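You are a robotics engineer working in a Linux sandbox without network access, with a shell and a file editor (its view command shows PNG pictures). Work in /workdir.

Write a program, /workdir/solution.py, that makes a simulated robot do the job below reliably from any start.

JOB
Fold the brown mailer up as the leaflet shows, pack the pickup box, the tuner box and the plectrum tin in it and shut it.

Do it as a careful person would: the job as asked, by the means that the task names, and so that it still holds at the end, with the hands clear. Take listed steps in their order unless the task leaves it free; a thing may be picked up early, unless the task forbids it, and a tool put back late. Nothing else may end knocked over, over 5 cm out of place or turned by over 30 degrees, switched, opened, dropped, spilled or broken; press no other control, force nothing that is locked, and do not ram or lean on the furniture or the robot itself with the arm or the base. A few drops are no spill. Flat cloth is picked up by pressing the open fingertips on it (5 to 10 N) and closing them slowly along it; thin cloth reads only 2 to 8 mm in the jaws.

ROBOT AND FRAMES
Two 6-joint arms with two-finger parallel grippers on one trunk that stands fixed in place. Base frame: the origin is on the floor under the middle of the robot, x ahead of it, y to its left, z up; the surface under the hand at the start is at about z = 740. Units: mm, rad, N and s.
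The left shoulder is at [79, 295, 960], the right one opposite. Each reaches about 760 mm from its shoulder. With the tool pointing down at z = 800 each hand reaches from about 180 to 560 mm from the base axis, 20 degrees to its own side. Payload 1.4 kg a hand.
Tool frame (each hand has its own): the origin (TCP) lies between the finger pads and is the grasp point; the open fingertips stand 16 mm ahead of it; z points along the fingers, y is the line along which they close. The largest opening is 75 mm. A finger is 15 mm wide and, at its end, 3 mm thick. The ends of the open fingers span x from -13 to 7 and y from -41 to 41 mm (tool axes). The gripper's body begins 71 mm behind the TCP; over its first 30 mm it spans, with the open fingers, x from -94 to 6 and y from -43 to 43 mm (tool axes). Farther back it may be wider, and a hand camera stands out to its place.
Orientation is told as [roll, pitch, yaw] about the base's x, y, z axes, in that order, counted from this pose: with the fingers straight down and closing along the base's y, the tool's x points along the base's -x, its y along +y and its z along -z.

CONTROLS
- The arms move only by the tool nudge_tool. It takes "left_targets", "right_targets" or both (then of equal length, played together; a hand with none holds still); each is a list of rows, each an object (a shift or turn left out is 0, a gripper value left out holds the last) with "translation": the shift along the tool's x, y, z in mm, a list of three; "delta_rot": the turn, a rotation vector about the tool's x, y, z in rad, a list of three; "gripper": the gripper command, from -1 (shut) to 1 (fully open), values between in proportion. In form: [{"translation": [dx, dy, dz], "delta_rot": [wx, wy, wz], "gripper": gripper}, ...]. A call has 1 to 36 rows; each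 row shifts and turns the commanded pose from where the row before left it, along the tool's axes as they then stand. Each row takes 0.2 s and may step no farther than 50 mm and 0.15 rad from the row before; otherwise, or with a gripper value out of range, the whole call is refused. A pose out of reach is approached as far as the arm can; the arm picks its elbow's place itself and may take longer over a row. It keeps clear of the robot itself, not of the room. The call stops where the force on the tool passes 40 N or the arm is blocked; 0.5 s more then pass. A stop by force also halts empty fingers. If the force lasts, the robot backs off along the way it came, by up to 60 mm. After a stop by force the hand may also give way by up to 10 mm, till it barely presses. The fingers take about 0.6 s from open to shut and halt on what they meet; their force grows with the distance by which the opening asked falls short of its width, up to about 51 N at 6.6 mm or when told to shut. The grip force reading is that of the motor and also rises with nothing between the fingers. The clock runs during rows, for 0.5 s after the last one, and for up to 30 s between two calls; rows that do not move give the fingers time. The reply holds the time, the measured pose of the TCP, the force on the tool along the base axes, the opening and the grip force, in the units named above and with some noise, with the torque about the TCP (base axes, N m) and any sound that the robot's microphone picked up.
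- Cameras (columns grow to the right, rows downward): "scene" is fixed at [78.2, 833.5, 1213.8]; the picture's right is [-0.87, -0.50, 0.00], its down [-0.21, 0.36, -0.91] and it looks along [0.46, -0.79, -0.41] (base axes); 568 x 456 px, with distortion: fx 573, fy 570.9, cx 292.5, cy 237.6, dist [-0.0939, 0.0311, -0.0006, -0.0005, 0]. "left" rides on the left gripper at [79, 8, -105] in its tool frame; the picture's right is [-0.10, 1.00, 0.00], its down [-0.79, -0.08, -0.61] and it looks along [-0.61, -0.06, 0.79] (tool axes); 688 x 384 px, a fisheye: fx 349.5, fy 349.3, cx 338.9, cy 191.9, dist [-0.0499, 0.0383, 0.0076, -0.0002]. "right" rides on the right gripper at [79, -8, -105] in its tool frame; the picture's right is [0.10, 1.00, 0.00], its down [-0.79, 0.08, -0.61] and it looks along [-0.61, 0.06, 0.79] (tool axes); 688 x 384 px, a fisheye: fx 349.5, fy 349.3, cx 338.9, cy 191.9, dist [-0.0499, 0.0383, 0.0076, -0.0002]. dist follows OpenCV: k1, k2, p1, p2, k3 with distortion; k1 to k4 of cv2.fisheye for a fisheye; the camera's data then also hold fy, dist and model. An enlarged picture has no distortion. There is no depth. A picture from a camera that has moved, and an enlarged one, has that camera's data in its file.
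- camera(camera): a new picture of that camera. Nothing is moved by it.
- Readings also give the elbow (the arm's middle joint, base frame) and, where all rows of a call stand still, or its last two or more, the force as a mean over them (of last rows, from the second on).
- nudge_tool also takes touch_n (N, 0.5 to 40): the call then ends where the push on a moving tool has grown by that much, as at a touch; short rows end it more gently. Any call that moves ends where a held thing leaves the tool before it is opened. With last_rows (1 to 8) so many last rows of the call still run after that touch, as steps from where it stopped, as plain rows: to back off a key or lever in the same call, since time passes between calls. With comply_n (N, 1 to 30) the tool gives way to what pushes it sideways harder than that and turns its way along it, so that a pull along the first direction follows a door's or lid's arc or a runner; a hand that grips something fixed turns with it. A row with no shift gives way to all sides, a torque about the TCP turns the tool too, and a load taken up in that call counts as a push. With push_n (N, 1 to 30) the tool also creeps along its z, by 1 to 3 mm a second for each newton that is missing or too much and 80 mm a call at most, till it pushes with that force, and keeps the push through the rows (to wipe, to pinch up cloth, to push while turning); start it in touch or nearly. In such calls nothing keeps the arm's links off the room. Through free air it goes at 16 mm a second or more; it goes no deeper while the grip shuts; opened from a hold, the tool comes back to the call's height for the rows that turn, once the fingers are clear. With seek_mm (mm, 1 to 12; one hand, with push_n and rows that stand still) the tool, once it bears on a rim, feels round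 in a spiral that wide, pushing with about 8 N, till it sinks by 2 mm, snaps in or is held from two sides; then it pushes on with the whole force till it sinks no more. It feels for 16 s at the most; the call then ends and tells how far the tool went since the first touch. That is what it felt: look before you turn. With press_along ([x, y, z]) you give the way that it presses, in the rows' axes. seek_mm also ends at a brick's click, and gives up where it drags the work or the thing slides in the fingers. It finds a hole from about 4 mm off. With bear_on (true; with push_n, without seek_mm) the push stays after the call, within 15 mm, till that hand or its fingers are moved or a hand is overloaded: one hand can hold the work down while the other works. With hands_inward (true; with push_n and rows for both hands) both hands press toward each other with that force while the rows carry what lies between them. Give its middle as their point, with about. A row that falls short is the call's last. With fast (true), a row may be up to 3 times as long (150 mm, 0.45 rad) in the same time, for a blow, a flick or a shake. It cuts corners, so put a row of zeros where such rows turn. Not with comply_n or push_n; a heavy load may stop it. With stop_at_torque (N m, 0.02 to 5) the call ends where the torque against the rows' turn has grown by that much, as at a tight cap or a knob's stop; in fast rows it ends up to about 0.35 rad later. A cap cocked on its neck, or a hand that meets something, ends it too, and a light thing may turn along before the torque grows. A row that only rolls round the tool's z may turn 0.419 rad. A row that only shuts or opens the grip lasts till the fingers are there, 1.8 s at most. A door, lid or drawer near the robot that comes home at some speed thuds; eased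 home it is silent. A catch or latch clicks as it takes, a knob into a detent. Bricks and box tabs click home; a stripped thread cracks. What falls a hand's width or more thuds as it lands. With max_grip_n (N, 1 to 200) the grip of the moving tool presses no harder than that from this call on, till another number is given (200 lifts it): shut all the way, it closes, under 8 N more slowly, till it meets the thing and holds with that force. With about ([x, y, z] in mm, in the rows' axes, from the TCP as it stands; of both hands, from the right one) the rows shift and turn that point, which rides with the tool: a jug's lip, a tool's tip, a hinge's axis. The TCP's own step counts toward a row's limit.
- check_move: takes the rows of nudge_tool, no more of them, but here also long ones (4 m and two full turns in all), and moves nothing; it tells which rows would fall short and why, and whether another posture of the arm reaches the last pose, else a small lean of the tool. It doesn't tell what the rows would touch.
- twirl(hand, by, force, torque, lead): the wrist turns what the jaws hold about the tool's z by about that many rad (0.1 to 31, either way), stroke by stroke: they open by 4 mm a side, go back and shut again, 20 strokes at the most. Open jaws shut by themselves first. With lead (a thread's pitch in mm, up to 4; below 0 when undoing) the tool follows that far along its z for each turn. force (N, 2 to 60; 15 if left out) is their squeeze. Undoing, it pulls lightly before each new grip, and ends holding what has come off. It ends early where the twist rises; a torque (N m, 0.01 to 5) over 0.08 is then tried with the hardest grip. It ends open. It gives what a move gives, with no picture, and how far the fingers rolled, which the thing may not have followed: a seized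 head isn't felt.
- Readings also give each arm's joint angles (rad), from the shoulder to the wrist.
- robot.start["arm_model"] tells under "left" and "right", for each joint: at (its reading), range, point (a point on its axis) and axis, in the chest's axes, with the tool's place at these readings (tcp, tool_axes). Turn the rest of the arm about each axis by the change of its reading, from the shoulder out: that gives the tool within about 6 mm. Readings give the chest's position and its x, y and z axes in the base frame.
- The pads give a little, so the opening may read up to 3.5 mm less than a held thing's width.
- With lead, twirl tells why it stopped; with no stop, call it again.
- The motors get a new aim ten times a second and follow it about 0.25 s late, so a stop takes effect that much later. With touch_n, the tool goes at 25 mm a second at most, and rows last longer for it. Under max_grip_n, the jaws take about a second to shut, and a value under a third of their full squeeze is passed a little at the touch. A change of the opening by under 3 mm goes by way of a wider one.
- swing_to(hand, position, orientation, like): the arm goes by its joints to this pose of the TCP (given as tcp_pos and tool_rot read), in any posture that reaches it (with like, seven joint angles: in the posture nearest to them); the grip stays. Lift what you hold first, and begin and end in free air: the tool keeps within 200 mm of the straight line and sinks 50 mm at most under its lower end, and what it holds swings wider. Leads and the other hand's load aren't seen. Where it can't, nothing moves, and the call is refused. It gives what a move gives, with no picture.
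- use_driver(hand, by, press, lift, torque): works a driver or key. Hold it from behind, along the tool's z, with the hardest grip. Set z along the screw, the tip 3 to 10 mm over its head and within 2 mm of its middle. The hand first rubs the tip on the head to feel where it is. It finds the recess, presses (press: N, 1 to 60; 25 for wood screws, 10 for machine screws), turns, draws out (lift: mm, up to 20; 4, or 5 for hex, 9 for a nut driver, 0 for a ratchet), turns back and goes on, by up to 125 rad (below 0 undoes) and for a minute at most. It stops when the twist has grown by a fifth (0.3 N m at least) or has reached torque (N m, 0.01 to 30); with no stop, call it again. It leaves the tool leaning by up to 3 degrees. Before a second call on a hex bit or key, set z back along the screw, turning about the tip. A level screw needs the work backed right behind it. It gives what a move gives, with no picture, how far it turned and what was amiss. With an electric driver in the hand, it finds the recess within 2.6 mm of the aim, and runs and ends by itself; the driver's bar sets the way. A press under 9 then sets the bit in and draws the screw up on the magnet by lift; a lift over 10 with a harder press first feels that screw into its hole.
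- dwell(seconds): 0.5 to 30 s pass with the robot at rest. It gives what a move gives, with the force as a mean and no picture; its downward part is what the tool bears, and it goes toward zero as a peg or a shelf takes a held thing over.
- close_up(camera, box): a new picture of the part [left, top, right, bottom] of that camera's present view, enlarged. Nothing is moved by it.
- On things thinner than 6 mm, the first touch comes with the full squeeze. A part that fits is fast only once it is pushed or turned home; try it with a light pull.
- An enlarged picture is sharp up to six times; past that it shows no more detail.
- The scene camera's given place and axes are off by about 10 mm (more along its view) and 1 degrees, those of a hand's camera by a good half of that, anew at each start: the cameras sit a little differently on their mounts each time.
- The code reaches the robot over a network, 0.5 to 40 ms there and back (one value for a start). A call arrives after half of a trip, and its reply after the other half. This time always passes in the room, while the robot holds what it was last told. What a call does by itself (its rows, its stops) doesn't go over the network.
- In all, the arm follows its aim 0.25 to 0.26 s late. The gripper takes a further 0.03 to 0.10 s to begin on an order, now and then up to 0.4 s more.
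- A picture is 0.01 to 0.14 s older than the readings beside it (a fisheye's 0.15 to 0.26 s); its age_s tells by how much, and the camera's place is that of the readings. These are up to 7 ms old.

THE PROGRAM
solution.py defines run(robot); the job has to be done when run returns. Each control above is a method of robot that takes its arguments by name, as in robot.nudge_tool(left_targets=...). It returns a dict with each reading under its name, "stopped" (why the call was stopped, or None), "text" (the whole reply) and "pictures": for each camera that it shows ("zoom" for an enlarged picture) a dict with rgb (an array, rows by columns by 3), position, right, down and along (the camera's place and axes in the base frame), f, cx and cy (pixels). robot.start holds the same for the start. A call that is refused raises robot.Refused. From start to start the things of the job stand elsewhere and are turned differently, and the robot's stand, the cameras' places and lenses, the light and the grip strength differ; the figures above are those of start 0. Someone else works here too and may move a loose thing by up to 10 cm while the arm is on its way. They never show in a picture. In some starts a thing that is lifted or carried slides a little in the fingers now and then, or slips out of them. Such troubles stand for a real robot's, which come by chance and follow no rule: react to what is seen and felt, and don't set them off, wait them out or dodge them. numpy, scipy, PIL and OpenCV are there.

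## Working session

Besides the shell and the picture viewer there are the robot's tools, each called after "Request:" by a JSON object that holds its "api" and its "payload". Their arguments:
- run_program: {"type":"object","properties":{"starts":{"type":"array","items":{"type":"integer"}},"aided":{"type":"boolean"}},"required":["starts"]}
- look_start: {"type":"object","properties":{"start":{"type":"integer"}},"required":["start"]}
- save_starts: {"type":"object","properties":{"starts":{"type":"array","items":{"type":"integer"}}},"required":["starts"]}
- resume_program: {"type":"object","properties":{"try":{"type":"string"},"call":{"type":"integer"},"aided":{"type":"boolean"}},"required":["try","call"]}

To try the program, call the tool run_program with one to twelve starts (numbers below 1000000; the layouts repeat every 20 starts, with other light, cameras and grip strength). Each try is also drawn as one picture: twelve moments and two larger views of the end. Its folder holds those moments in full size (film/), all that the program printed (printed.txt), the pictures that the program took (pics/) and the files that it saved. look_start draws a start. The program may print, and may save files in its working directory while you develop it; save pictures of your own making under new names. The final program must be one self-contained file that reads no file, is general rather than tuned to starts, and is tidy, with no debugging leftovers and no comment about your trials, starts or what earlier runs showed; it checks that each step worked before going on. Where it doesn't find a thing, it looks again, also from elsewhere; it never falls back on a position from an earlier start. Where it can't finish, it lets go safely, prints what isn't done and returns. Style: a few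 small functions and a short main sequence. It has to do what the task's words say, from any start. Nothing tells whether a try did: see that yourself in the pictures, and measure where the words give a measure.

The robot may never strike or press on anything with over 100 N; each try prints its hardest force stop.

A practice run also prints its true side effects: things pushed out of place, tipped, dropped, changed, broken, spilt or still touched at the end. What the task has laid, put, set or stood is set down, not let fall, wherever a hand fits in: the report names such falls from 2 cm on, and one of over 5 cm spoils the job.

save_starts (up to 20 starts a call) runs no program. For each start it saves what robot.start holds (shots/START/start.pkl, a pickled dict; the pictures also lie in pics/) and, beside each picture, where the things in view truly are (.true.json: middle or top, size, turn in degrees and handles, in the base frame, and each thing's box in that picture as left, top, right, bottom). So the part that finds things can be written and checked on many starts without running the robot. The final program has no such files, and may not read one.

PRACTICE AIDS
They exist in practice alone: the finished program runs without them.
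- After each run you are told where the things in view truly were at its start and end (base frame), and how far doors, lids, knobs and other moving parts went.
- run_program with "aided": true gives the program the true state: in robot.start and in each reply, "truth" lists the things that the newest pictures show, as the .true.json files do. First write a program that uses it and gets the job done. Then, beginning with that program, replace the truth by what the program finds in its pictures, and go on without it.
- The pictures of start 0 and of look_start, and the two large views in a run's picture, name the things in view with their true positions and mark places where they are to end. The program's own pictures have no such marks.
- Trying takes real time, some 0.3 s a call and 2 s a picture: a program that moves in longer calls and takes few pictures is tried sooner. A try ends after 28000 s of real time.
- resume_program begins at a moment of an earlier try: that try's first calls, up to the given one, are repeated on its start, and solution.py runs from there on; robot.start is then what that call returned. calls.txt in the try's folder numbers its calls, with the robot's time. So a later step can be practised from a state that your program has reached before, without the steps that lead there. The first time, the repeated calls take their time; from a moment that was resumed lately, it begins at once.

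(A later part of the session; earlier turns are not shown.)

```bash
cd /workdir; cat src/c_model.py src/e_fold.py
```

```text
# ---------------------------------------------------------------- the mailer

def mirrored(half):
    return half + [(u, -v) for u, v in half[::-1]]


def mailer_panels():
    """Each panel of the flat blank: what it hangs on, a point of its crease, the way it runs from there, and its outline."""
    ear = [(54.5, 84.5), (54.5, 128), (58.5, 132), (101, 132), (115.5, 109), (117, 84.5)]
    panels = {'floor': (None, None, None, mirrored([(-51.5, 88), (51.5, 88)])),
              'front': ('floor', (-51.5, 0), (-1, 0), mirrored([(-119, 85), (-51.5, 85)])),
              'back': ('floor', (51.5, 0), (1, 0), mirrored([(51.5, 85), (119.3, 85)])),
              'lid': ('back', (119.3, 0), (1, 0), mirrored([(119.3, 77.1), (218.9, 77.1)])),
              'flap': ('lid', (218.9, 0), (1, 0), mirrored([(218.9, 72.3), (263, 72.3), (275, 66), (280.5, 55)]))}
    halves = {'front ear': ('front', 84.5, [(-u, v) for u, v in ear]), 'back ear': ('back', 84.5, ear),
              'outer': ('floor', 88, [(-52.5, 88), (-52.5, 156), (52.5, 156), (52.5, 88)]),
              'top': ('{} outer', 156, [(-50, 156), (-50, 163), (50, 163), (50, 156)]),
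              'inner': ('{} top', 163, [(-48.3, 163), (-45.5, 229), (45.5, 229), (48.3, 163)]),
              'wing': ('lid', 77.1, [(122, 77.1), (127.5, 97), (140.5, 115), (163, 135.5), (191, 135.5), (211, 77.1)])}
    for side, name in NAME.items():
        for part, (parent, v, outline) in halves.items():
            panels[f'{name} {part}'] = parent.format(name), (0, side * v), (0, side), [(u, side * v) for u, v in outline]
    return panels


PANELS = mailer_panels()


def folded(angles):
    """The move that takes each panel from the flat blank to its place, in the box's axes."""
    moves = {'floor': np.eye(4)}
    for name, (parent, point, way, _) in PANELS.items():
        if parent:
            moves[name] = moves[parent] @ hinge(vec(*point, 1.5), (way[1], -way[0], 0), angles.get(name, 0))
    return moves
# ---------------------------------------------------------------- folding

CARD = 3.0
DOWN, FREE = vec(0, 0, -1), np.zeros(3)


def leaning(side, inward=0, ahead=0, camera=(-1, 0, 0)):
    """Tool axes (box axes) for a hand on one side, its fingers slanting inward and toward the lid."""
    return pointing(vec(np.tan(np.radians(ahead)), -side * np.tan(np.radians(inward)), -1), vec(*camera) * (1, side, 1))


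def lowest_tip(R, opening):
    """The corner of the fingertips that is nearest to the table."""
    corners = vec(*[(x, y * (opening / 2 + 2), 16) for x in (-7, 3) for y in (-1, 1)])
    heights = corners @ R[2]
    return corners[heights < heights.min() + .5].mean(0)


def lowest_pad(R, opening):
    """The lowest point of the edge that ends the lower finger's pad."""
    corners = vec(*[(x, y * opening / 2, 16) for x in (-7, 3) for y in (-1, 1)])
    heights = corners @ R[2]
    return corners[heights < heights.min() + .5].mean(0)


class Crease:
    """A hinge in the box's axes: its middle, the way that its panel runs when unfolded, and the way that it rises."""

    def __init__(self, middle, flat, rising=(0, 0, 1)):
        self.middle, self.flat, self.rising = vec(*middle), vec(*flat), vec(*rising)

    def along(self, angle):
        return self.flat * cos(angle) + self.rising * sin(angle)

    def at(self, angle, reach, v=0, behind=CARD / 2):
        """A point on the panel's outer face, shifted by v to the left."""
        return self.middle + reach * self.along(angle) - behind * self.along(angle + 90) + (0, v, 0)

    def force(self, angle, onward):
        return onward * self.along(angle + 90)

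    def turned(self, box, angle):
        """The move of the room that turns the panel by an angle."""
        return box @ hinge(self.middle, np.cross(self.flat, self.rising), angle) @ inverse(box)


FRONT, BACK = Crease((-51.5, 0, 1.5), (-1, 0, 0)), Crease((51.5, 0, 1.5), (1, 0, 0))


class Hand:
    """A hand that works on the box with one point of its fingers, in the box's axes."""

    def __init__(self, rig, side, box, R, point=TIP):
        self.rig, self.side, self.box, self.R, self.point = rig, side, box, R, vec(*point)

    def at(self, place, force=FREE, R=None):
        return self.box @ tool(vec(*place), self.R if R is None else R, self.point), self.box[:3, :3] @ force

    def go(self, *path, **options):
        return self.rig.go(self.side, *path, **options)

    @property
    def place(self):
        return apply(inverse(self.box) @ self.rig[self.side].pose, self.point)


def hold_down(rig, side, box, place, inward=25, ahead=0, opening=0, force=21, brace=FREE, entry=None):
    """Press the fingertips on the card, so that the other hand can work on it; gives the way out again.

    The hand comes down at u = entry, leaning away from the lid, whose top edge its wrist would meet.
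    """
    R, tilted = leaning(side, inward, ahead, (0, 1, 0)), leaning(side, inward, 16, (0, 1, 0))
    hand, over = Hand(rig, side, box, R, lowest_tip(R, opening)), (place[0] if entry is None else entry, place[1])
    way = [(*hand.at((*over, 105), R=tilted), 0), (*hand.at((*over, 16), R=tilted), 0), (*hand.at((*place, 13)), opening)]
    hand.go(*way)
    hand.go(hand.at((*place, CARD - 1)), force * DOWN, force * DOWN + brace, step=10, tag='hold')
    return side, way[::-1]


def let_up(rig, hold):
    side, way = hold
    rig.go(side, FREE, step=12)
    rig.go(side, way[0], step=12)
    rig.go(side, *way[1:])


def carry(rig, side, moves, **options):
    """Take the hand through moves of the room, each counted from where the hand is now."""
    start = rig[side].goal
    return rig.go(side, *[move @ start for move in moves], **options)


def stand_by(rig, side, box):
    """Bring a working hand out to the side of the box."""
    rig.go(side, box @ tool(vec(-45, side * 195, 130), leaning(side, 25, 10)), free=True)


def set_crease(rig):
    """A crease that is kept bent for a while springs back less."""
    rig.take(rig.robot.dwell(seconds=25))


def pinch_panel(rig, side, box, u, root, length, top):
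    """Take hold of a flat panel's outer edge: one fingertip pushes against the edge and rises, lets go and slides under."""
    inward, edge = vec(0, -side, 0), vec(u, side * (root + length), 0)
    crease = Crease((u, side * root, CARD / 2), -inward)
    for lean, margin in ((45, 6), (50, 9), (42, 9), (48, 12)):
        R, start = leaning(side, lean), edge - margin * inward
        hand = Hand(rig, side, box, R, lowest_pad(R, 24))
        hand.go((*hand.at(start + (0, 0, 70)), 24), hand.at(start + (0, 0, 10)))
        peek(rig, side)
        hand.go(hand.at(start), 5 * DOWN, step=8)
        hand.go(2 * DOWN, hand.at(edge, 2 * DOWN + 3 * inward), hand.at(edge, 3 * DOWN + 8 * inward), step=1.5, tag='in')
        hand.go(*[hand.at(crease.at(angle, length, behind=0), np.interp(angle, (30, 60), (8, 4)) * inward)
                  for angle in np.linspace(0, top, 5)], step=6, tag='pried')
        hand.go(FREE, hand.at(crease.at(top, length + 15, side * top * .6)), hand.at(start + (0, 0, 6)), step=15, tag='let')
        hand.go(hand.at(edge + 20 * inward + (0, 0, 6)), hand.at(crease.at(45, length - 20)), step=8)
        hand.point = TIP
        hand.go((*hand.at(crease.at(45, length - 20, behind=0), R=leaning(side, 45)), 0), step=3, rest=2, tag='pinch')
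        if rig[side].width > 1:
            return
    raise Failed('a flat panel could not be lifted')


def pinch_wing(rig, side, box):
    holder = hold_down(rig, -side, box, (150, -side * 50), ahead=10, opening=20, force=22)
    pinch_panel(rig, side, box, 177, 77.1, 58.4, 35)
    let_up(rig, holder)


def start_walls(rig, side, box):
    """With a wing in the hand, bend the front and the back wall so far that a finger fits under each."""
    holder = hold_down(rig, -side, box, (-72, -side * 40), opening=20, force=18)
    carry(rig, side, [FRONT.turned(box, -angle) for angle in (10, 20, 30, 40, 28, 16)], step=20, tag='front')
    let_up(rig, holder)
    carry(rig, side, [FRONT.turned(box, angle) for angle in (8, 16)], step=20)
    holder = hold_down(rig, -side, box, (-25, -side * 30), opening=20)
    carry(rig, side, [BACK.turned(box, angle) for angle in (15, 30, 45, 58, 70, 58, 43, 28)], step=20, tag='back')
    let_up(rig, holder)


def push_back(rig, side, box, start, *stages):
    """Push the back wall through stages (angle, reach, v, force) with the fingers' straight edge."""
    hand = Hand(rig, side, box, leaning(side, 45), (4, 0, 16))
    hand.go((*hand.at(BACK.at(start + 12, 130, side * 185)), 0), hand.at(BACK.at(start, 122, side * 160)),
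            hand.at(BACK.at(start + 1, 122, side * 110)), step=25)
    hand.go(*[hand.at(BACK.at(angle, reach, side * v), BACK.force(angle, force)) for angle, reach, v, force in stages],
            step=12, rest=3, tag='back')
    if stages[-1][0] > 100:
        set_crease(rig)
    hand.go(*[hand.at(BACK.at(angle, 55, side * 66)) for angle in np.linspace(stages[-1][0] - 7, 68, 4)],
            hand.at(BACK.at(66, 55, side * 190) + (0, 0, 50)), step=20, tag='off')


def fold_back(rig, side, box):
    """Let the wing go and push the back wall far over, so that it springs back to upright."""
    holder = hold_down(rig, -side, box, (-31, 0), inward=20, ahead=44)
    rig.go(side, 20, rig[side].goal @ frame(p=(0, 0, -40)), step=15)
    push_back(rig, side, box, 20, (35, 118, 90, .5), (50, 108, 72, 1), (65, 90, 66, 1.3), (80, 68, 66, 2), (95, 56, 66, 2.5),
              (110, 55, 66, 3), (125, 55, 66, 3.5), (143, 55, 66, 6))
    let_up(rig, holder)


def fold_front(rig, side, box):
    """Hook a finger under the front wall's edge and push the wall far over."""
    holder = hold_down(rig, -side, box, (29, -side * 8), inward=40, force=22, brace=vec(-3, 0, 0), entry=0)
    R = leaning(side, 30, 20, (0, 1, 0))
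    hand = Hand(rig, side, box, R)

    def at(angle, reach, opening, v, force=FREE):
        hand.point = lowest_pad(R, opening)
        return *hand.at(FRONT.at(angle, reach, side * v), force), opening

    hand.go((*hand.at((-100, side * 110, 110)), 60), at(30, 85, 60, 24), at(4, 76, 60, 24))
    peek(rig, side)
    hand.go(at(4, 63, 60, 24, vec(4, 0, 0)), at(12, 61, 60, 24, vec(5, 0, 1)), at(25, 58, 55, 24, vec(5, 0, 1)),
            at(45, 55, 45, 30, vec(4, 0, 1)), step=8, tag='a45')
    hand.go(*[at(angle, 53, 24, v, FRONT.force(angle, force)) for angle, v, force in ((70, 48, 2.5), (95, 64, 2.5), (120, 70, 3), (143, 70, 6))],
            step=12, rest=3, tag='front')
    set_crease(rig)
    hand.go(at(135, 55, 24, 70), at(110, 58, 30, 70), at(90, 60, 30, 70), at(78, 62, 30, 70), at(78, 110, 30, 70), step=20, tag='off')
    let_up(rig, holder)


def hold_open(rig, side, box):
    """Hold the floor down with open fingers, which also keep the front and back walls from leaning in."""
    return hold_down(rig, side, box, (0, side * 34), inward=30, opening=56, entry=4)


def hold_wall(rig, side, box, v=40, force=22):
    """Grip the front wall upright and press the box down by it; gives the way out again."""
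    hand = Hand(rig, side, box, leaning(side, 42, 0, (0, 1, 0)))
    hand.go((*hand.at((-66, side * (v + 40), 115)), 56), hand.at((-66, side * v, 45)), step=30)
    hand.go((*hand.at((-56, side * v, 44)), 24), (*hand.at((-51.5, side * v, 44)), 0), step=6, rest=2, tag='grip')
    if rig[side].width < 1:
        raise Failed('the front wall is not in the fingers')
    hand.go(force * DOWN, step=10, tag='hold')
    return side, [(*hand.at((-54, side * v, 44)), 36), hand.at((-56, side * (v + 40), 115))]


def ear_hand(rig, side, box, wall):
    return Hand(rig, side, box, leaning(side, 33, 12, (-.25, -1, 0)) if wall is FRONT else leaning(side, 35, 0, (-.1, -1, 0)))


def fold_ear(rig, side, box, wall):
    """Push an ear round till it points into the box. The wall gives way to the push, first inward, then outward."""
    def ear(tilt):
        return Crease(wall.at(tilt, 32, side * 85, 0), (0, side, 0), wall.along(tilt + 90))

    hand = ear_hand(rig, side, box, wall)
    hand.go((*hand.at(ear(66).at(0, 85, behind=22) + (0, 0, 50)), 0), hand.at(ear(66).at(0, 60, behind=22) + (0, 0, 15)),
            hand.at(ear(66).at(0, 33, behind=20) + (0, 0, 8)), step=30)
    peek(rig, side)
    for angle, tilt, force in ((10, 84, 1), (40, 86, 1.5), (70, 85, 1.7), (100, 78, 2), (125, 70, 2.5), (142, 64, 3.5)):
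        hand.go(hand.at(ear(tilt).at(angle, 33, behind=4), ear(tilt).force(angle, force)), step=10, tag=f'e{angle}')
    set_crease(rig)
    hand.go(*[hand.at(ear(tilt).at(angle, 34, behind=4)) for angle, tilt in ((130, 66), (100, 70), (75, 70), (60, 70))],
            hand.at(ear(70).at(55, 34, side * 60, 4) + (0, 0, 30)), step=20, tag='off')


def right_walls(rig, side, box):
    """Push the front and the back wall upright again."""
    push_back(rig, side, box, 45, (60, 108, 72, .5), (72, 85, 66, 1), (82, 64, 66, 1.5), (92, 56, 66, 2))
    stand_by(rig, side, box)
    hand = ear_hand(rig, side, box, FRONT)
    outside = [hand.at(FRONT.at(60, 45, side * v, 16) + (0, 0, w)) for v, w in ((150, 50), (110, 5), (62, 5))]
    hand.go(*outside, step=30)
    hand.go(hand.at(FRONT.at(92, 45, side * 62, 4), FRONT.force(90, 2)), step=10, rest=2, tag='front')
    hand.go(*outside[::-1], step=30, tag='off')


def fold_side(rig, side, box):
    """Raise a side against the ears, roll its inner wall over them and squeeze it home."""
    pinch_panel(rig, side, box, -26, 135, 94, 60)
    outer = Crease((-26, side * 88, 1.5), (0, side, 0))
    carry(rig, side, [outer.turned(box, angle) for angle in (15, 30, 45)], step=20, tag='carried')
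    rig.go(side, 30, rig[side].goal @ frame(p=(0, 0, -45)), step=15, tag='released')
    hand = Hand(rig, side, box, leaning(side, 45), (0, 0, 16))
    hand.go((*hand.at(outer.at(45, 185)), 0), hand.at(outer.at(15, 160)), hand.at(outer.at(15, 100)), step=25, tag='under')
    hand.go(*[hand.at(outer.at(angle, 60, behind=4), outer.force(angle, 1.5), leaning(side, 45, ahead)) for angle, ahead in ((40, 10), (60, 20))], step=12, tag='s60')
    hand.go(*[hand.at(outer.at(angle, 60, behind=4), outer.force(angle, force), leaning(side, 40, 28)) for angle, force in ((75, 2), (90, 3))], step=12, tag='s90')
    shot(rig,'s90',(0,side*80,60),110)
    inner = Crease((-3, side * 85, 71), (0, 0, 1), (0, -side, 0))

    def at(angle, reach, opening, force, inward=0):
        hand.R = leaning(side, inward, 33)
        hand.point = vec(-2, -side * opening / 2, 16)
        return *hand.at(inner.at(angle, reach, behind=5), inner.force(angle, force)), opening

    hand.go(*[at(*stage) for stage in ((0, 48, 0, 1.5, 35), (30, 48, 30, 1.5, 20), (60, 48, 60, 2, 5), (90, 48, 68, 2), (110, 48, 62, 2),
                                       (130, 48, 48, 2), (150, 42, 32, 1), (165, 32, 20, 0))], step=10, tag='rolled')
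    lock_side(rig, side, box)


def lock_side(rig, side, box):
    """Squeeze the double wall near its top and rock the hand, which drags the inner wall down till its tab clicks."""
    hand, top = Hand(rig, side, box, leaning(side, 0, 33), (0, 0, 10)), vec(-8, side * 84.5, 59)
    hand.go((*hand.at(top), 16), step=6, tag='top')
    hand.go(5, rest=2, tag='squeeze'); ang(rig, side, 'squeezed')
    for lean in (-12, -18, -24):
        hand.go(hand.at(top, 2 * DOWN, leaning(side, lean, 33)), step=4, tag='x'); ang(rig, side, f'lean{lean}')
    hand.go(FREE, 30, step=10); ang(rig, side, 'open')
    hand.point = TIP
    hand.go(hand.at((-8, side * 84.5, 95)), 0, step=20)
    hand.go(hand.at((-8, side * 83, 71)), 10 * DOWN, step=6, tag='pressed'); ang(rig, side, 'pressed')
    hand.go(FREE, hand.at((-20, side * 84.5, 110)), step=15, tag='off'); ang(rig, side, 'off')
    shot(rig,'side',(0,0,50),130)


def flatten_wing(rig, side, box):
    """Squeeze a wing flat with the lid, and stand the back wall upright by it."""
    def at(angle, out, behind):
        R = turn((0, 1, 0), angle - 90).T @ leaning(side, 45, 0, (0, -1, 0))
        return hand.at(BACK.at(angle, 112 + out, side * (70 + out), behind), R=R)

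    hand = Hand(rig, side, box, None)
    hand.go((*at(80, 75, -12), 75), at(80, 0, -12), step=30, tag='around')
    peek(rig, side)
    hand.go((*at(88, 0, 0), 20), (*at(92, 0, 0), 0), step=8, rest=2, tag='flat')
    rig.take(rig.robot.dwell(seconds=15)); shot(rig,'flat',(30,side*70,100),130)
    hand.go((*at(86, 0, 0), 40), at(86, 75, 0), step=20, tag='off')
```

```bash
cd /workdir; cat src/g_lid.py dev/devlib.py dev/e25.py dev/e24.py dev/mk.sh dev/last.sh
```

```text
# ---------------------------------------------------------------- the lid

LEAN = 84
LID = Crease(BACK.at(LEAN, 67.8, behind=0), (1, 0, 0))


def flap_crease(lid):
    return Crease(LID.at(lid, 99.6, behind=0), LID.along(lid), LID.along(lid + 90))


def wing_crease(side):
    return Crease(LID.at(LEAN, 50, side * 77.1, 0), (0, side, 0), LID.along(LEAN + 90))


SLANT = 65


def lid_hand(rig, side, box):
    """A hand that comes at the lid's edge from the side, one finger in front of the lid and one behind."""
    return Hand(rig, side, box, turn((0, 1, 0), 90 - LEAN) @ leaning(side, SLANT, 0, (0, 1, 0)))


def grip_edge(hand, place):
    """Slip the open fingers over an edge and shut them."""
    pose = hand.at(place)[0]
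    hand.go((backed(pose, 105), 60), pose, step=30, free=True)
    hand.go(20, 0, rest=2, tag='gripped')
    if hand.rig[hand.side].width < 1:
        raise Failed('the card is not in the fingers')


def backed(pose, distance):
    return pose @ frame(p=(0, 0, -distance))


def hold_lid(rig, side, box):
    grip_edge(lid_hand(rig, side, box), LID.at(LEAN, 46, side * 68, 0))


def hold_rim(rig, side, box):
    """Press the box down by a side wall's top edge, which lies between the fingertips; gives the way out again."""
    hand = Hand(rig, side, box, leaning(side, 60))
    hand.point = vec(-2, np.sign(hand.R[2, 1]) * 6, 16)
    way = [(*hand.at((0, side * 135, 110)), 12), hand.at((0, side * 95, 77))]
    hand.go(*way, step=30, free=True)
    hand.go(hand.at((0, side * 81, 75)), hand.at((0, side * 81, 69)), box[:3, :3] @ (0, -3 * side, -22), step=6, tag='hold')
    hand.go((), push_n=20, bear_on=True, press_along=(-rig[side].pose[2, :3]).tolist(), tag='bear')
    return side, way[::-1]


def crease_flap(rig, side, box):
    """Grip the flap and break in the lid's crease and its own."""
    flap, hand = flap_crease(LEAN), lid_hand(rig, side, box)
    grip_edge(hand, flap.at(0, 24, side * 46, 0))
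    peek(rig, side)
    held = rig[side].goal
    for lid, angle, force in ((84, 25, -2), (84, 55, -2), (78, 90, -3), (100, 60, 1), (115, 45, 2), (126, 40, 3), (118, 42, 0), (109, 44, 0)):
        hand.go((LID.turned(box, lid - LEAN) @ flap.turned(box, angle) @ held, box[:3, :3] @ LID.force(lid, force)), step=15, tag=f'c{lid}')
    hand.go(44, backed(rig[side].goal, 75), step=25, tag='let go')


def fingertip(hand, opening, front=True):
    """The end of the pad of the finger that is nearer to the robot, or of the other one."""
    return vec(0, np.sign(hand.R[0, 1]) * (-1 if front else 1) * opening / 2, 16)


def wing_grip(rig, side, box, angle, opening, force=0, behind=3, reach=38):
    """The waypoint with the front fingertip on a wing's outer face."""
    wing, hand = wing_crease(side), lid_hand(rig, side, box)
    hand.point = fingertip(hand, opening)
    return *hand.at(wing.at(angle, reach, 0, behind), wing.force(angle, force)), opening


def fold_wing(rig, side, box):
    """Push a wing round with one finger, then squeeze it toward the lid with both."""
    grip_edge(lid_hand(rig, side, box), wing_crease(side).at(0, 20, behind=0))
    peek(rig, side)
    carry(rig, side, [wing_crease(side).turned(box, angle) for angle in (15, 30, 45, 60, 45, 32)], step=15, tag='bent')
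    rig.go(side, 44, backed(rig[side].goal, 65), step=25, tag='let go')
    rig.go(side, wing_grip(rig, side, box, 0, 40, behind=15, reach=90), wing_grip(rig, side, box, 0, 40, behind=12), step=30, free=True, tag='behind')
    for angle, opening in ((40, 45), (70, 55), (100, 52), (120, 42), (140, 31), (160, 17)):
        rig.go(side, wing_grip(rig, side, box, angle, opening, 1.2 * (angle < 130), 6 if angle < 60 else 2), step=10, tag=f'w{angle}')
    rig.go(side, (*wing_grip(rig, side, box, 175, 7)[:2], 0), step=5, rest=2, tag='squeezed')
    note('   N', rig.reply[NAME[side] + '_grasp_force'])


def leave_wings(rig, box):
    rig.move({side: [wing_grip(rig, side, box, angle, opening) for angle, opening in ((140, 33), (110, 50), (80, 55))]
              + [wing_grip(rig, side, box, 80, 55, behind=60)] for side in NAME}, step=15, tag='off')


def shut_lid(rig, side, box):
    """Lead the flap in with one finger and the lid down with the other, while the other hand backs the box."""
    hand = Hand(rig, side, box, None)

    def on_flap(lid, angle, reach, ahead, opening, force=0, behind=2):
        hand.R = leaning(side, 32, ahead, (0, 1, 0))
        hand.point, flap = fingertip(hand, opening), flap_crease(lid)
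        return *hand.at(flap.at(angle, reach, 0, behind), flap.force(angle, force)), opening

    def on_lid(lid, reach, ahead, opening, force=0, behind=2):
        hand.R = leaning(side, 32, ahead, (0, 1, 0))
        hand.point = fingertip(hand, opening, False)
        return *hand.at(LID.at(lid, reach, 0, behind), LID.force(lid, force)), opening

    above = on_flap(106, 44, 54, 0, 74, behind=18)
    hand.go((frame(p=box[:3, 1] * side * 110) @ above[0], 74), above, step=30, free=True, tag='above')
    peek(rig, side)
    for lid, angle, ahead, force in ((118, 50, 0, .7), (128, 62, 4, 1), (132, 78, 8, 1.6), (134, 94, 12, 2.3), (136, 108, 14, 2.8), (140, 114, 16, 3)):
        hand.go(on_flap(lid, angle, 47, ahead, 74, force), step=8, tag=f's{lid}')
    push = box[:3, :3] @ vec(2, 0, -3)
    hand.go(on_flap(142, 114, 46, 19, 57, 3), (*on_flap(148, 114, 46, 24, 55), push), (*on_flap(155, 113, 45, 30, 54), push), step=3, tag='in')
    shot(rig, 'in', (0, 0, 90), 110)
    hand.go(on_lid(160, 54, 15, 66, 4), step=6, tag='off flap'); shot(rig, 'over', (0, 0, 90), 110)
    hand.go(on_lid(168, 55, 3, 74, 4), on_lid(180, 58, 0, 74, 6), step=8, tag='pressed'); shot(rig, 'pressed', (0, 0, 90), 110)
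    hand.go(on_lid(180, 58, 0, 74, behind=100), step=15, tag='off')
# ---------------------------------------------------------------- DEV
import pickle, builtins, os
from PIL import Image
np.set_printoptions(precision=1,suppress=True,linewidth=200)
_LOG=open('log.txt','w')
def note(*a): builtins.print(*[f'{x:.1f}' if isinstance(x,float) else x for x in a],file=_LOG,flush=True)
QUIET=[0]; TR={}; S={}; FAR=[]
def far(*a): FAR.append(a)
def short(k): return ''.join(w[0] for w in k.split())
def tr(r):
    T={t['name'].replace('brown mailer ',''):t for t in r.get('truth',[])}; TR.update(T)
    out=[]
    for k,t in T.items():
        if 'now' in t and abs(t['now']-S.get(('ang',k),0))>1.5: S['ang',k]=t['now']; out.append(f"{short(k)}={t['now']:.0f}")
        if k in('brown mailer','pickup box','tuner box','plectrum tin'):
            s=f"{short(k)}@{t['centre'][0]:.0f},{t['centre'][1]:.0f},{t['centre'][2]:.0f},{t['yaw']+90:.0f},{t['tilt']}"
            if s!=S.get(('pos',k)): S['pos',k]=s; out.append(s)
    return ' '.join(out)
class Spy:
    def __init__(s,robot): s._r=robot; s.start=robot.start; s.Refused=robot.Refused; s.n=0
    def __getattr__(s,k):
        def f(**kw):
            r=s.last=getattr(s._r,k)(**kw); s.n+=1
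            if r.get('stopped') and 'left the tool' in r['stopped']: note(f'   [{s.n}] left the tool')
            return r
        return f
_move=Rig.move
def move(s,paths,tag='',**k):
    err=None
    try: ok=_move(s,paths,**k)
    except Failed as e: ok=False; err=e
    r=s.reply; f=lambda a:','.join(f'{x:.0f}' for x in a); B=S.get('box',np.eye(4))
    t=tr(r); snd=[l for l in r['text'].split('\n') if 'sound' in l or 'heard' in l]
    if tag or (t and not QUIET[0]) or not ok or snd:
        note(f'[{s.robot.n}]{tag}',*[f"{NAME[h][0]}:{f(apply(inverse(B)@s[h].pose,TIP))} e{f(B[:3,:3].T@(s[h].pose-s[h].goal)[:3,3])} F{f(B[:3,:3].T@s[h].force)} w{s[h].width:.0f}" for h in (NAME if S.get('both') else paths)],*snd,t)
    if FAR: note('   FAR',len(FAR),*max(FAR,key=lambda a:a[2])); FAR.clear()
    if not ok: note('   STOP',r['stopped'],[l for l in r['text'].split('\n') if not l.startswith(('left_','right_','chest','time_s')) and 'joints allow' not in l])
    S['hist'][s.robot.n]=dict(arms={h:(a.errors,a.aim,a.opening,a.sent,a.push) for h,a in s.arms.items()},S={k:v for k,v in S.items() if k not in('hist','rig')},TR=dict(TR),t=r['time_s'])
    pickle.dump(S['hist'],open('hist.pkl','wb'))
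    if err: raise err
    return ok
Rig.move=move
def begin(robot,run=None,call=None):
    rig=S['rig']=Rig(Spy(robot)); S['hist']={}
    if run:
        H=pickle.load(open(f'/workdir/runs/{run}/hist.pkl','rb')); n=max(k for k in H if k<=call); h=H[n]
        for sd,a in rig.arms.items(): v=h['arms'][sd]; a.errors,a.aim,a.opening,a.sent,a.push=v if len(v)>3 else (*v,v[1],np.zeros(3)); a.sent=np.r_[a.sent[:6],a.opening]
        S.update(h['S']); TR.update(h['TR']); rig.robot.n=call; S['hist']={k:v for k,v in H.items() if k<=n}; note('resumed',n)
    else:
        S['scene']=robot.start['pictures']['scene']; tr(robot.start)
        S['box']=calibrate(rig); t=TR.get('brown mailer')
        if t: S['W']=S['box']@inverse(on_table(*t['centre'][:2],t['yaw']+90))
        rig.go(LEFT,75,tag='calibrated')
    S['strict']=1
    return rig
def truebox():
    S.setdefault('W',S['box']@inverse(on_table(350,23,2)))
    t=TR['brown mailer']; S['box']=S['W']@on_table(*t['centre'][:2],t['yaw']+90); return S['box']
def shot(rig,name,X=(0,0,50),half=170):
    if S.get('fake'): return
    v=View(S['scene']); X=apply(S['box'],X); c=v.pixels(X); h=half*v.picture['f']/apply(inverse(v.pose),X)[2]; H,W=v.light.shape
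    r=rig.robot.close_up(camera='scene',box=[int(x) for x in(max(0,c[0]-h*1.25),max(0,c[1]-h),min(W,c[0]+h*1.25),min(H,c[1]+h))])
    im=r['pictures']['zoom']['rgb']; im=np.clip((im/255.)**.8*255*1.15,0,255).astype('u1')
    Image.fromarray(im).save(f's{rig.robot.n:03d}_{name}.png'); t=tr(r)
    if t: note(f'[{rig.robot.n}]pic {name}',t)
    return View(r['pictures']['zoom'])
def hand(rig,side,name):
    if S.get('fake'): return
    v=rig.look(side); Image.fromarray(v.picture['rgb']).save(f's{rig.robot.n:03d}_{name}.png'); t=tr(rig.robot.last)
    if t: note(f'[{rig.robot.n}]pic {name}',t)
    return v
def now(name):
    t=TR.get(name); return t['now'] if t else np.nan
def peek(rig,side):
    if not S.get('fake'): rig.look(side); tr(rig.robot.last)
def tipshot(rig,side,name,c=None,half=22):
    if S.get('fake'): return
    if c is None:
        v=rig.look(side); c=v.pixels(apply(rig[side].pose,S['tip']))
    r=rig.robot.close_up(camera=NAME[side],box=[int(x) for x in(c[0]-half*1.8,c[1]-half,c[0]+half*1.8,c[1]+half)]); tr(r)
    Image.fromarray(r['pictures']['zoom']['rgb']).save(f's{rig.robot.n:03d}_{name}.png'); return c
def canreach(rig,side,T):
    """ask the controller about a straight move from the present aim"""
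    a=rig[side]; q,miss=a.joints_for(T)
    if miss>2: return f'ik{miss:.0f}'
    step=inverse(a.chain(a.sent[:6])[0])@a.chain(q)[0]
    t=rig.robot.check_move(**{NAME[side]+'_targets':[{'translation':step[:3,3].tolist(),'delta_rot':rotvec(step[:3,:3]).tolist()}]})['text']
    import re
    m=re.search(r'row \d+: ([^\n;.]*)',t)
    return m.group(1)[-28:] if m else 'ok'

def guarded(f):
    def run(robot):
        try: f(robot)
        except Failed as e: note('FAILED',str(e)[:80]); shot(S.pop('rig'),'failed',(0,0,70),190)
    return run

def ang(rig,side,t):
    r=rig.reply; n=NAME[side]; a=[now(f'{n} {k}') for k in('outer wall','wall top','inner wall')]
    tab=88+68*cos(a[0])+7*cos(a[0]+a[1])+69*cos(sum(a)),1.5+68*sin(a[0])+7*sin(a[0]+a[1])+69*sin(sum(a))
    note('  ',t,vec(*a),'tab %.1f %.1f'%tab,'N',r[n+'_grasp_force'],'w',rig[side].width,'walls',now('front wall'),now('back wall'))
@guarded
def run(robot):
    rig=begin(robot,'061_start4',254); s=RIGHT; set_crease(rig); B=truebox(); leave_wings(rig,B); peek(rig,s); B=truebox()
    stand_by(rig,-s,B); H=hold_rim(rig,-s,B)
    B=truebox(); crease_flap(rig,s,B); shot(rig,'flap',(30,0,120),130)
    S['both']=1; B=truebox(); shut_lid(rig,s,B); let_up(rig,H)
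    rig.go(s,B@tool(vec(-60,s*60,225),leaning(s,35,10,(0,1,0))))
    rig.take(rig.robot.dwell(seconds=10)); shot(rig,'end',(0,0,60),110)
@guarded
def run(robot):
    rig=begin(robot,'058_start4',222); B=truebox(); s=RIGHT
    for h in NAME: rig.go(h,B@tool(vec(-45,h*195,130),leaning(h,25,10,(0,1,0))),free=True)
    hold_lid(rig,-s,B); B=truebox()
    fold_wing(rig,s,B); shot(rig,'wing',(30,0,120),130)
    rig.go(-s,40,backed(rig[-s].goal,95),step=25,free=True,tag='H off'); B=truebox()
    fold_wing(rig,-s,B); B=truebox(); leave_wings(rig,B); shot(rig,'wings',(30,0,120),130)
    B=truebox(); crease_flap(rig,s,B); shot(rig,'flap',(30,0,120),130)
    for h in NAME: stand_by(rig,h,B)
    B=truebox(); shut_lid(rig,s,B)
    for h in NAME: stand_by(rig,h,B)
    rig.take(rig.robot.dwell(seconds=10)); shot(rig,'end',(0,0,60),110)
#!/bin/bash
cd /workdir; cat src/[a-y]_*.py dev/devlib.py dev/$1.py > solution.py; python3 -m py_compile solution.py
#!/bin/bash
# last.sh cols width glob [n-th last]
cd /workdir; d=$(ls -d runs/*|sort -V|tail -${4:-1}|head -1); echo $d; cat $d/log.txt 2>/dev/null| cut -c1-200|tail -${TAIL:-200}; python3 dev/sheet.py /tmp/g.png $1 $2 $(ls -v $d/$3)
```

```bash
cd /workdir; cat src/c_views.py src/d_blank.py; cat dev/fake.py dev/clear.py dev/e21.py dev/e22.py
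```

```text
# ---------------------------------------------------------------- pictures

class View:
    """A picture with its camera's pose and its colour maps."""

    def __init__(self, picture, arm=None):
        self.picture, self.arm = picture, arm
        axes = np.stack([picture[k] for k in ('right', 'down', 'along')], 1)
        self.pose = self.given = frame(Rotation.from_matrix(axes).as_matrix(), picture['position'])
        if arm:
            self.joints = arm.joints
            self.pose = arm.true_camera(self.joints, self.given)
        log = np.log(cv2.GaussianBlur(picture['rgb'].astype('f4') + 4, (0, 0), .8))
        self.warmth = (log[..., 0] + log[..., 1]) / 2 - log[..., 2]
        self.redness = log[..., 0] - log[..., 1]
        self.light = log.mean(2)

    def pixels(self, points, pose=None):
        p = self.picture
        x, y, z = np.moveaxis(apply(inverse(self.pose if pose is None else pose), points), -1, 0)
        k = p.get('dist')
        if p.get('model') == 'fisheye':
            r = np.hypot(x, y) + 1e-9
            t = np.minimum(np.arctan2(r, z), 1.4)
            scale = t * np.polyval([k[3], k[2], k[1], k[0], 1], t * t) / r
            x, y = x * scale, y * scale
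        else:
            x, y = np.clip([x, y] / np.maximum(z, 1e-3), -2, 2)
            if p.get('model') == 'radial':
                r = x * x + y * y
                scale = np.polyval([k[4], k[1], k[0], 1], r)
                x, y = (x * scale + 2 * k[2] * x * y + k[3] * (r + 2 * x * x),
                        y * scale + 2 * k[3] * x * y + k[2] * (r + 2 * y * y))
        return np.stack([p['cx'] + p['f'] * x, p['cy'] + p.get('fy', p['f']) * y], -1)

    def sample(self, image, points, pose=None):
        """An image's values where the points show; NaN outside it."""
        px = self.pixels(points, pose).astype('f4')
        values = cv2.remap(image, px.reshape(len(px), -1, 2), None, cv2.INTER_LINEAR, borderValue=np.nan)
        return values.reshape(px.shape[:-1])

    def browns(self):
        """Warmth and light where card or wood shows, NaN elsewhere."""
        ground = grid(np.arange(230, 520, 4), np.arange(-200, 240, 4), TABLE)
        warmth, redness = self.sample(self.warmth, ground), self.sample(self.redness, ground)
        brown = warmth > np.nanpercentile(warmth, 85) - .35
        mask = (abs(self.warmth - np.median(warmth[brown]) - .04) < .22) & (abs(self.redness - np.median(redness[brown])) < .12)
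        mask = cv2.erode(mask.astype('u1'), np.ones((5, 5))) > 0
        return [np.where(mask, image, np.nan).astype('f4') for image in (self.warmth, self.light)]


def grid(xs, ys, z):
    return np.stack(np.meshgrid(xs, ys, z, indexing='ij'), -1)[:, :, 0].astype(float)


# ---------------------------------------------------------------- the flat blank

OUTLINE = [(-119, 12), (-119, 85), (-117, 87), (-115.5, 109), (-101, 132), (-58.5, 132), (-54.5, 128), (-52.5, 133),
           (-52.5, 156), (-48.3, 157), (-45.5, 229), (45.5, 229), (48.3, 157), (52.5, 156), (52.5, 133), (54.5, 128),
           (58.5, 132), (101, 132), (115.5, 109), (117, 87), (123, 80), (127.5, 97), (140.5, 115), (163, 135.5),
           (191, 135.5), (211, 77.5), (218.9, 77.5), (221, 72.3), (263, 72.3), (275, 66), (280.5, 55), (280.5, 0)]
CREASES = [((-51.5, 0), (-51.5, 80)), ((51.5, 0), (51.5, 80)), ((119.3, 0), (119.3, 72)), ((218.9, 0), (218.9, 68)),
           ((-48, 88), (-16, 88)), ((48, 88), (16, 88)), ((60, 85), (112, 85)), ((-60, 85), (-112, 85)),
           ((128, 77.1), (205, 77.1))]
STEP_FILTER = vec(-1, -1, -1, -1, -1, -.5, 0, .5, 1, 1, 1, 1, 1) / 5.5
LINE_FILTER = vec(1, 1, .6, 0, -.6, -1.2, -1.6, -1.2, -.6, 0, .6, 1, 1) / 5.2


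def along(segments, spacing=6):
    """Points spread along segments of the blank's left half and of its mirror image, and their normals."""
    points, normals = [], []
    for a, b in np.array(list(segments), float):
        count = int(np.linalg.norm(b - a) // spacing)
        for k in range(count):
            points.append([*a + (b - a) * (k + .5) / count, 3])
            normals.append(np.cross((0, 0, 1), [*unit(b - a), 0]))
    return [np.vstack([half, np.multiply(half, [1, -1, 1])]) for half in (points, normals)]


EDGE_POINTS, EDGE_NORMALS = along(zip(OUTLINE, OUTLINE[1:]))
CREASE_POINTS, CREASE_NORMALS = along(CREASES)


def search_blank(view):
    """Likely places (x, y, yaw) of the flat blank, best first: its outline is less warm than the wood."""
    xs, ys = np.arange(-150, 900, 4), np.arange(-520, 540, 4)
    top = view.sample(view.browns()[0], grid(xs, ys, TABLE + 3))
    slopes = [cv2.GaussianBlur(np.nan_to_num(np.clip(g, -.03, .03)), (0, 0), 1.3) for g in np.gradient(top)]
    found = []
    for yaw in range(-51, 52, 3):
        R = turn((0, 0, 1), yaw)
        cells = np.round(EDGE_POINTS @ R.T / 4).astype(int)
        score = sum(n[0] * slopes[0][82 + i:166 + i, 76 + j:188 + j] + n[1] * slopes[1][82 + i:166 + i, 76 + j:188 + j]
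                    for (i, j, _), n in zip(cells, EDGE_NORMALS @ R.T))
        i, j = np.unravel_index(score.argmax(), score.shape)
        found.append((score[i, j], xs[82 + i], ys[76 + j], yaw))
    return [place[1:] for place in sorted(found, reverse=True)[:3]]


def fit_blank(view, box, reaches=(16, 12, 8, 5, 3, 3)):
    """The camera's pose in the box's axes, from the blank's edges and creases, and how many points agree."""
    warmth, light = view.browns()
    points, normals = np.vstack([EDGE_POINTS, CREASE_POINTS]), np.vstack([EDGE_NORMALS, CREASE_NORMALS])
    tangents, is_edge = np.cross((0, 0, 1), normals), np.arange(len(points)) < len(EDGE_POINTS)
    guess, x = inverse(box) @ view.pose, np.zeros(6)
    for reach in reaches:
        pose, across = guess @ offset(x), np.arange(-reach - 3, reach + 3.1, .5)
        strips = (points[:, None, None] + normals[:, None, None] * across[:, None, None]
                  + tangents[:, None, None] * vec(-2, 0, 2)[:, None])
        windows = [np.lib.stride_tricks.sliding_window_view(view.sample(image, strips, pose).mean(2), 13, 1)
                   for image in (warmth, light)]
        shifts, good = peaks(np.where(is_edge[:, None], windows[0] @ STEP_FILTER, windows[1] @ LINE_FILTER), .015)
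        if good.sum() < 30:
            return pose, 0
        seen = (points + normals * (shifts / 2 - reach)[:, None])[good]
        px = view.pixels(seen, pose)
        way = (view.pixels(seen + tangents[good], pose) - px)[:, ::-1] * [-1, 1]
        way /= np.linalg.norm(way, axis=1)[:, None]
        fit = least_squares(lambda x: np.r_[((view.pixels(points[good], guess @ offset(x)) - px) * way).sum(1),
                                            x / vec(40, 40, 40, .15, .15, .15)],
                            x, loss='cauchy', f_scale=reach / 5, x_scale=vec(1, 1, 1, .003, .003, .003))
        x = fit.x
    return guess @ offset(x), int((abs(fit.fun[:-6]) < 1).sum())


def peaks(responses, least):
    """Where each row peaks, between its samples, and whether that peak can be trusted."""
    rows, filled = np.arange(len(responses)), np.nan_to_num(responses)
    best = filled.argmax(1)
    k = np.clip(best, 1, filled.shape[1] - 2)
    before, top, after = filled[rows, k - 1], filled[rows, k], filled[rows, k + 1]
    good = (np.isfinite(responses).mean(1) > .7) & (top > least) & (k == best)
    return k + (before - after) / np.minimum(before + after - 2 * top, -1e-6) / 2, good


def flat_place(T):
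    return vec(*T[:2, 3], np.degrees(np.arctan2(T[1, 0], T[0, 0])))


def sight_blank(view, guess=None):
    """The camera's pose in the box's axes, or None if the flat blank is not made out."""
    pose, agreeing = fit_blank(view, guess) if guess is not None else (None, 0)
    if agreeing < 170:
        pose, agreeing = max((fit_blank(view, on_table(*place)) for place in search_blank(view)), key=lambda f: f[1])
    note('sight', agreeing)
    return pose if agreeing >= 170 else None


def adjust(rig, sights, box):
    """Fit both arms' errors and the blank's place to all sights; gives the blank's frame and each sight's miss."""
    def misses(x):
        errors, box = {LEFT: x[:18], RIGHT: x[18:36]}, on_table(*x[36:])
        moves = [inverse(box @ seen) @ view.arm.true_camera(view.joints, view.given, errors[view.arm.side])
                 for view, seen in sights]
        return np.array([np.r_[apply(T, (0, 0, 200)) - (0, 0, 200), 150 * rotvec(T[:3, :3])] for T in moves]) * 2

    spread = np.tile(Arm.SPREAD, 2)
    x = np.r_[rig[LEFT].errors, rig[RIGHT].errors, flat_place(box)]
    x = least_squares(lambda x: np.r_[misses(x).ravel(), x[:36] / spread], x, loss='soft_l1', f_scale=2,
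                      x_scale=np.r_[spread, 10, 10, 2], ftol=1e-4).x
    rig[LEFT].errors, rig[RIGHT].errors = x[:18], x[18:36]
    return on_table(*x[36:]), np.linalg.norm(misses(x), axis=1) / 2


def parked(side):
    return frame(pointing((0, 0, -1), (-1, 0, 0)), (300, 300 * side, 985)), 75


def survey_poses(side, box):
    """Varied poses from which a hand's camera sees the middle of the blank."""
    target = apply(box, (40, 0, 0))
    for ahead, inward, roll, distance in ((0, 5, 0, 200), (-12, 10, -35, 150), (-5, 40, 0, 170), (25, 30, 30, 170),
                                          (20, 35, 90, 170), (0, 5, 70, 130), (30, -5, 10, 130)):
        R = turn((1, 0, 0), -side * inward) @ turn((0, 1, 0), -ahead) @ turn((0, 0, 1), -side * roll) @ parked(side)[0][:3, :3]
        T = tool(target, R, vec(15, 0, 0) + distance * vec(-.25, 0, .97))
        T[:3, 3] = np.maximum(T[:3, 3], (285, -np.inf, TABLE + 85))
        yield T


def calibrate(rig):
    """Look at the flat blank from many sides, learn the arms' errors from it and give its frame."""
    rig.move({side: [parked(side)] for side in NAME})
    sights, box = [], None
    for side in NAME:
        overview = frame(pointing((0, -.1 * side, -1), (-1, 0, 0)), (340, 70 * side, 965))
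        rig.go(side, overview, rest=1)
        view = rig.look(side)
        seen = sight_blank(view)
        if seen is not None:
            sights.append((view, seen))
            box = adjust(rig, sights, view.pose @ inverse(seen))[0]
        for T in survey_poses(side, box):
            if rig[side].reaches(T) and rig.go(side, T, rest=1):
                view = rig.look(side)
                seen = sight_blank(view, box)
                if seen is not None:
                    sights.append((view, seen))
        box, misses = adjust(rig, sights, box)
        note('cal', flat_place(box), misses, np.degrees(rig[side].errors[:6]), rig[side].errors[6:9], rig[side].errors[12:15])
        rig.go(side, parked(side))
    return box


"""fake.py run call : dry run of solution.py with perfect arms from a resumed state"""
import sys,pickle,os,numpy as np
run,call=sys.argv[1],int(sys.argv[2]); os.makedirs('/tmp/fk',exist_ok=True); os.chdir('/tmp/fk')
G={}; exec(compile(open('/workdir/solution.py').read(),'solution.py','exec'),G)
H=pickle.load(open(f'/workdir/runs/{run}/hist.pkl','rb')); h=H[call]
st=pickle.load(open(f"/workdir/shots/{int(run.split('start')[1])%20}/start.pkl",'rb'))
class Fake:
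    Refused=ValueError
    def __init__(s):
        s.arms={sd:G['Arm'](sd,st) for sd in(1,-1)}; s.t=h['t']
        for sd,a in s.arms.items(): v=h['arms'][sd]; a.joints=v[3][:6] if len(v)>3 else v[1]; a.width=v[2]
        s.start={**st,**s.reply()}
    def reply(s):
        r={'stopped':None,'text':'','time_s':s.t}
        for a in s.arms.values():
            T=a.chain(a.joints)[0]; n=a.name; q=np.zeros(7); q[a.JOINTS]=a.joints
            r.update({n+'_tcp_pos':T[:3,3],n+'_tool_rot':G['Rotation'].from_matrix(T[:3,:3]*[-1,1,-1]).as_euler('xyz'),n+'_joint angles':q,n+'_grip_width':a.width,n+'_ft_force':[0,0,0],n+'_grasp_force':0})
        return r
    def dwell(s,seconds): return s.reply()
    def nudge_tool(s,**k):
        for a in s.arms.values():
            for row in k.get(a.name+'_targets',[]):
                t,w=np.array(row['translation']),np.array(row.get('delta_rot',[0,0,0]))
                assert np.linalg.norm(t)<=50 and np.linalg.norm(w)<=.15,row
                a.joints=a.solve(a.chain(a.joints)[0]@G['offset'](np.r_[t,w]),a.joints)[0]
                if "gripper" in row: a.width=max(2,(row["gripper"]+1)*37.5)
        s.t+=1; return s.reply()
G['S']['fake']=1
try: G['run'](Fake())
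finally:
    L=open('log.txt').read().split('\n')
    for i,l in enumerate(L):
        if 'FAR' in l: print(L[i-1][:50],l)
    print('dry run done',L[-2][:30])
"""offline clearance of the hand against the folded mailer"""
import pickle,numpy as np,glob
G={'far':lambda *a:0,'S':{'fake':1},'note':print}
for f in sorted(glob.glob('/workdir/src/[a-y]_*.py')): exec(compile(open(f).read(),f,'exec'),G)
globals().update(G)
np.set_printoptions(precision=1,suppress=True,linewidth=200)
ST=pickle.load(open('/workdir/shots/4/start.pkl','rb')); ARM={s:Arm(s,ST) for s in (1,-1)}
def boxpts(x,y,z,d=4):
    ax=[np.linspace(a,b,max(2,int(abs(b-a)/d)+1)) for a,b in (x,y,z)]; P=np.stack(np.meshgrid(*ax,indexing='ij'),-1); m=np.ones(P.shape[:3],bool); m[1:-1,1:-1,1:-1]=0; return P[m]
def cyl(c,a,r,l0,l1):
    a=unit(a); e=unit(np.cross(a,(.3,.5,.81))); f=np.cross(a,e); t=np.linspace(0,6.283,36)
    return np.array([c+a*l+q*(e*np.cos(k)+f*np.sin(k)) for l in np.linspace(l0,l1,int(abs(l1-l0)/5)+2) for k in t for q in ((r,) if l not in(l0,l1) else (r,r*.66,r*.33))])
def parts(T,o,side,B):
    fin=[]
    for z in np.arange(16,-72,-3.):
        x0=np.interp(-z,[-16,0,20,40,56,71],[-8,-20,-35,-55,-97,-97]); t=np.interp(-z,[-16,0,20,40,60],[2,6.5,12,19,24])
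        for x in np.linspace(x0,4,int((4-x0)/4)+2):
            for y in (o/2,o/2+t): fin+=[(x,y,z),(x,-y,z)]
    fin=np.array(fin)
    P={'tip':fin[fin[:,2]>-5],'fin':fin[fin[:,2]<=-5],'body':boxpts((-97,5),(-43,43),(-71,-92)),'motor':cyl(vec(-46,0,0),(0,0,1),30,-92,-200),
       'cam':np.vstack([boxpts((-20,70),(-6,6),(-119,-131)),boxpts((67,102),(side*8-17,side*8+17),(-105,-142))])}
    P={k:apply(T,v) for k,v in P.items()}
    a=ARM[side]; q,miss=a.joints_for(B@T,a.at); _,pts,axes=a.chain(q); Bi=inverse(B)
    z=T[:3,2]; ax=Bi[:3,:3]@axes[4]; c=apply(T,(-44,0,-166))
    if ax@(c-apply(Bi,a.points[0]))<0: ax=-ax
    P['wrist']=cyl(c,ax,30,0,100)
    return P,miss,q
def dist(P,M,outline):
    p=apply(inverse(M),P); poly=np.array(outline,float); a,b=poly,np.roll(poly,-1,0); e=b-a
    r=p[:,None,:2]-a; t=np.clip((r*e).sum(2)/(e*e).sum(1),0,1); d=np.linalg.norm(r-t[...,None]*e,axis=2).min(1)
    c=e[:,0]*r[...,1]-e[:,1]*r[...,0]; d[(c>=0).all(1)|(c<=0).all(1)]=0
    return np.hypot(d,np.maximum(abs(p[:,2]-1.5)-1.5,0)).min()
def clear(T,o,side,angles,B=on_table(382,30,0),lim=12,skip=(),show=True):
    P,miss,q=parts(T,o,side,B); M=folded(angles); out={}
    for k,pts in P.items():
        if k!='tip' and pts[:,2].min()<lim+18: out[k,'table']=pts[:,2].min()
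        for n,(_,_,_,ol) in PANELS.items():
            if (k,n) in skip or k in skip or n in skip: continue
            d=dist(pts,M[n],ol)
            if d<lim: out[k,n]=d
    s=' '.join(f'{k}/{n}={d:.0f}' for (k,n),d in sorted(out.items(),key=lambda a:a[1]))+(f' MISS{miss:.0f}' if miss>1 else '')
    return s if show else (min([d for (k,n),d in out.items() if n!='table']+[lim]),miss)
def state(front=0,back=0,ears=0,left=None,right=None,**k):
    a={'front':front,'back':back}
    for n in('left','right'):
        for e in('front ear','back ear'): a[f'{n} {e}']=ears
    for n,v in(('left',left),('right',right)):
        if v: a.update(zip((f'{n} outer',f'{n} top',f'{n} inner'),v))
    a.update({n.replace('_',' '):v for n,v in k.items()}); return a
from scipy.spatial import cKDTree as KD
def between(P,Q):
    return min((round(KD(a).query(b)[0].min()),k,l) for k,a in P.items() for l,b in Q.items())
class DryRig:
    """prints clearances along the waypoints; set .A (angles) before each call"""
    def __init__(s,B,A,lim=10): s.B,s.A,s.lim=B,A,lim; s.o={1:0,-1:0}; s.T={}; s.reply={'left_grasp_force':0,'right_grasp_force':0}
    def go(s,side,*path,tag='',**k): s.move({side:path},tag=tag)
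    def move(s,paths,tag='',**k):
        for side,path in paths.items():
            for w in path:
                T=None
                for p in w if isinstance(w,tuple) else (w,):
                    if np.ndim(p)==2: T=inverse(s.B)@p
                    elif np.ndim(p)==0: s.o[side]=p
                if T is None: continue
                s.T[side]=T; A=s.A(tag) if callable(s.A) else s.A
                o=between(*[parts(s.T[h],s.o[h],h,s.B)[0] for h in (1,-1)]) if len(s.T)>1 else (99,)
                print(NAME[side][0],tag,apply(T,TIP).round(),clear(T,s.o[side],side,A,s.B,s.lim),o if o[0]<40 else '')
G['peek']=G['shot']=G['note']=G['ang']=lambda *a:0
@guarded
def run(robot):
    rig=begin(robot,'046_start4',71); B=truebox(); s=RIGHT
    fold_front(rig,s,B); B=truebox()
    for s in (LEFT,RIGHT):
        stand_by(rig,s,B)
        H=hold_open(rig,-s,B)
        for wall in (FRONT,BACK):
            fold_ear(rig,s,B,wall); B=truebox()
        stand_by(rig,s,B); let_up(rig,H)
    shot(rig,'ears',(0,0,50),130); B=truebox()
    H=hold_down(rig,-s,B,(6,-s*34),inward=30,ahead=16)
    right_walls(rig,s,B); shot(rig,'up',(0,0,50),130); B=truebox()
    stand_by(rig,s,B)
    fold_side(rig,s,B)
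@guarded
def run(robot):
    rig=begin(robot,'056_start4',171); B=truebox(); s=RIGHT; peek(rig,LEFT)
    h=Hand(rig,LEFT,B,leaning(LEFT,42,0,(0,1,0))); H=LEFT,[(*h.at((-54,40,44)),36),h.at((-56,80,115))]
    lock_side(rig,s,B); stand_by(rig,s,B); let_up(rig,H); stand_by(rig,-s,B); B=truebox(); s=LEFT
    H=hold_wall(rig,-s,B); peek(rig,s); B=truebox()
    fold_side(rig,s,B); stand_by(rig,s,B); let_up(rig,H); stand_by(rig,-s,B); B=truebox()
    shot(rig,'box',(0,0,50),130)
```

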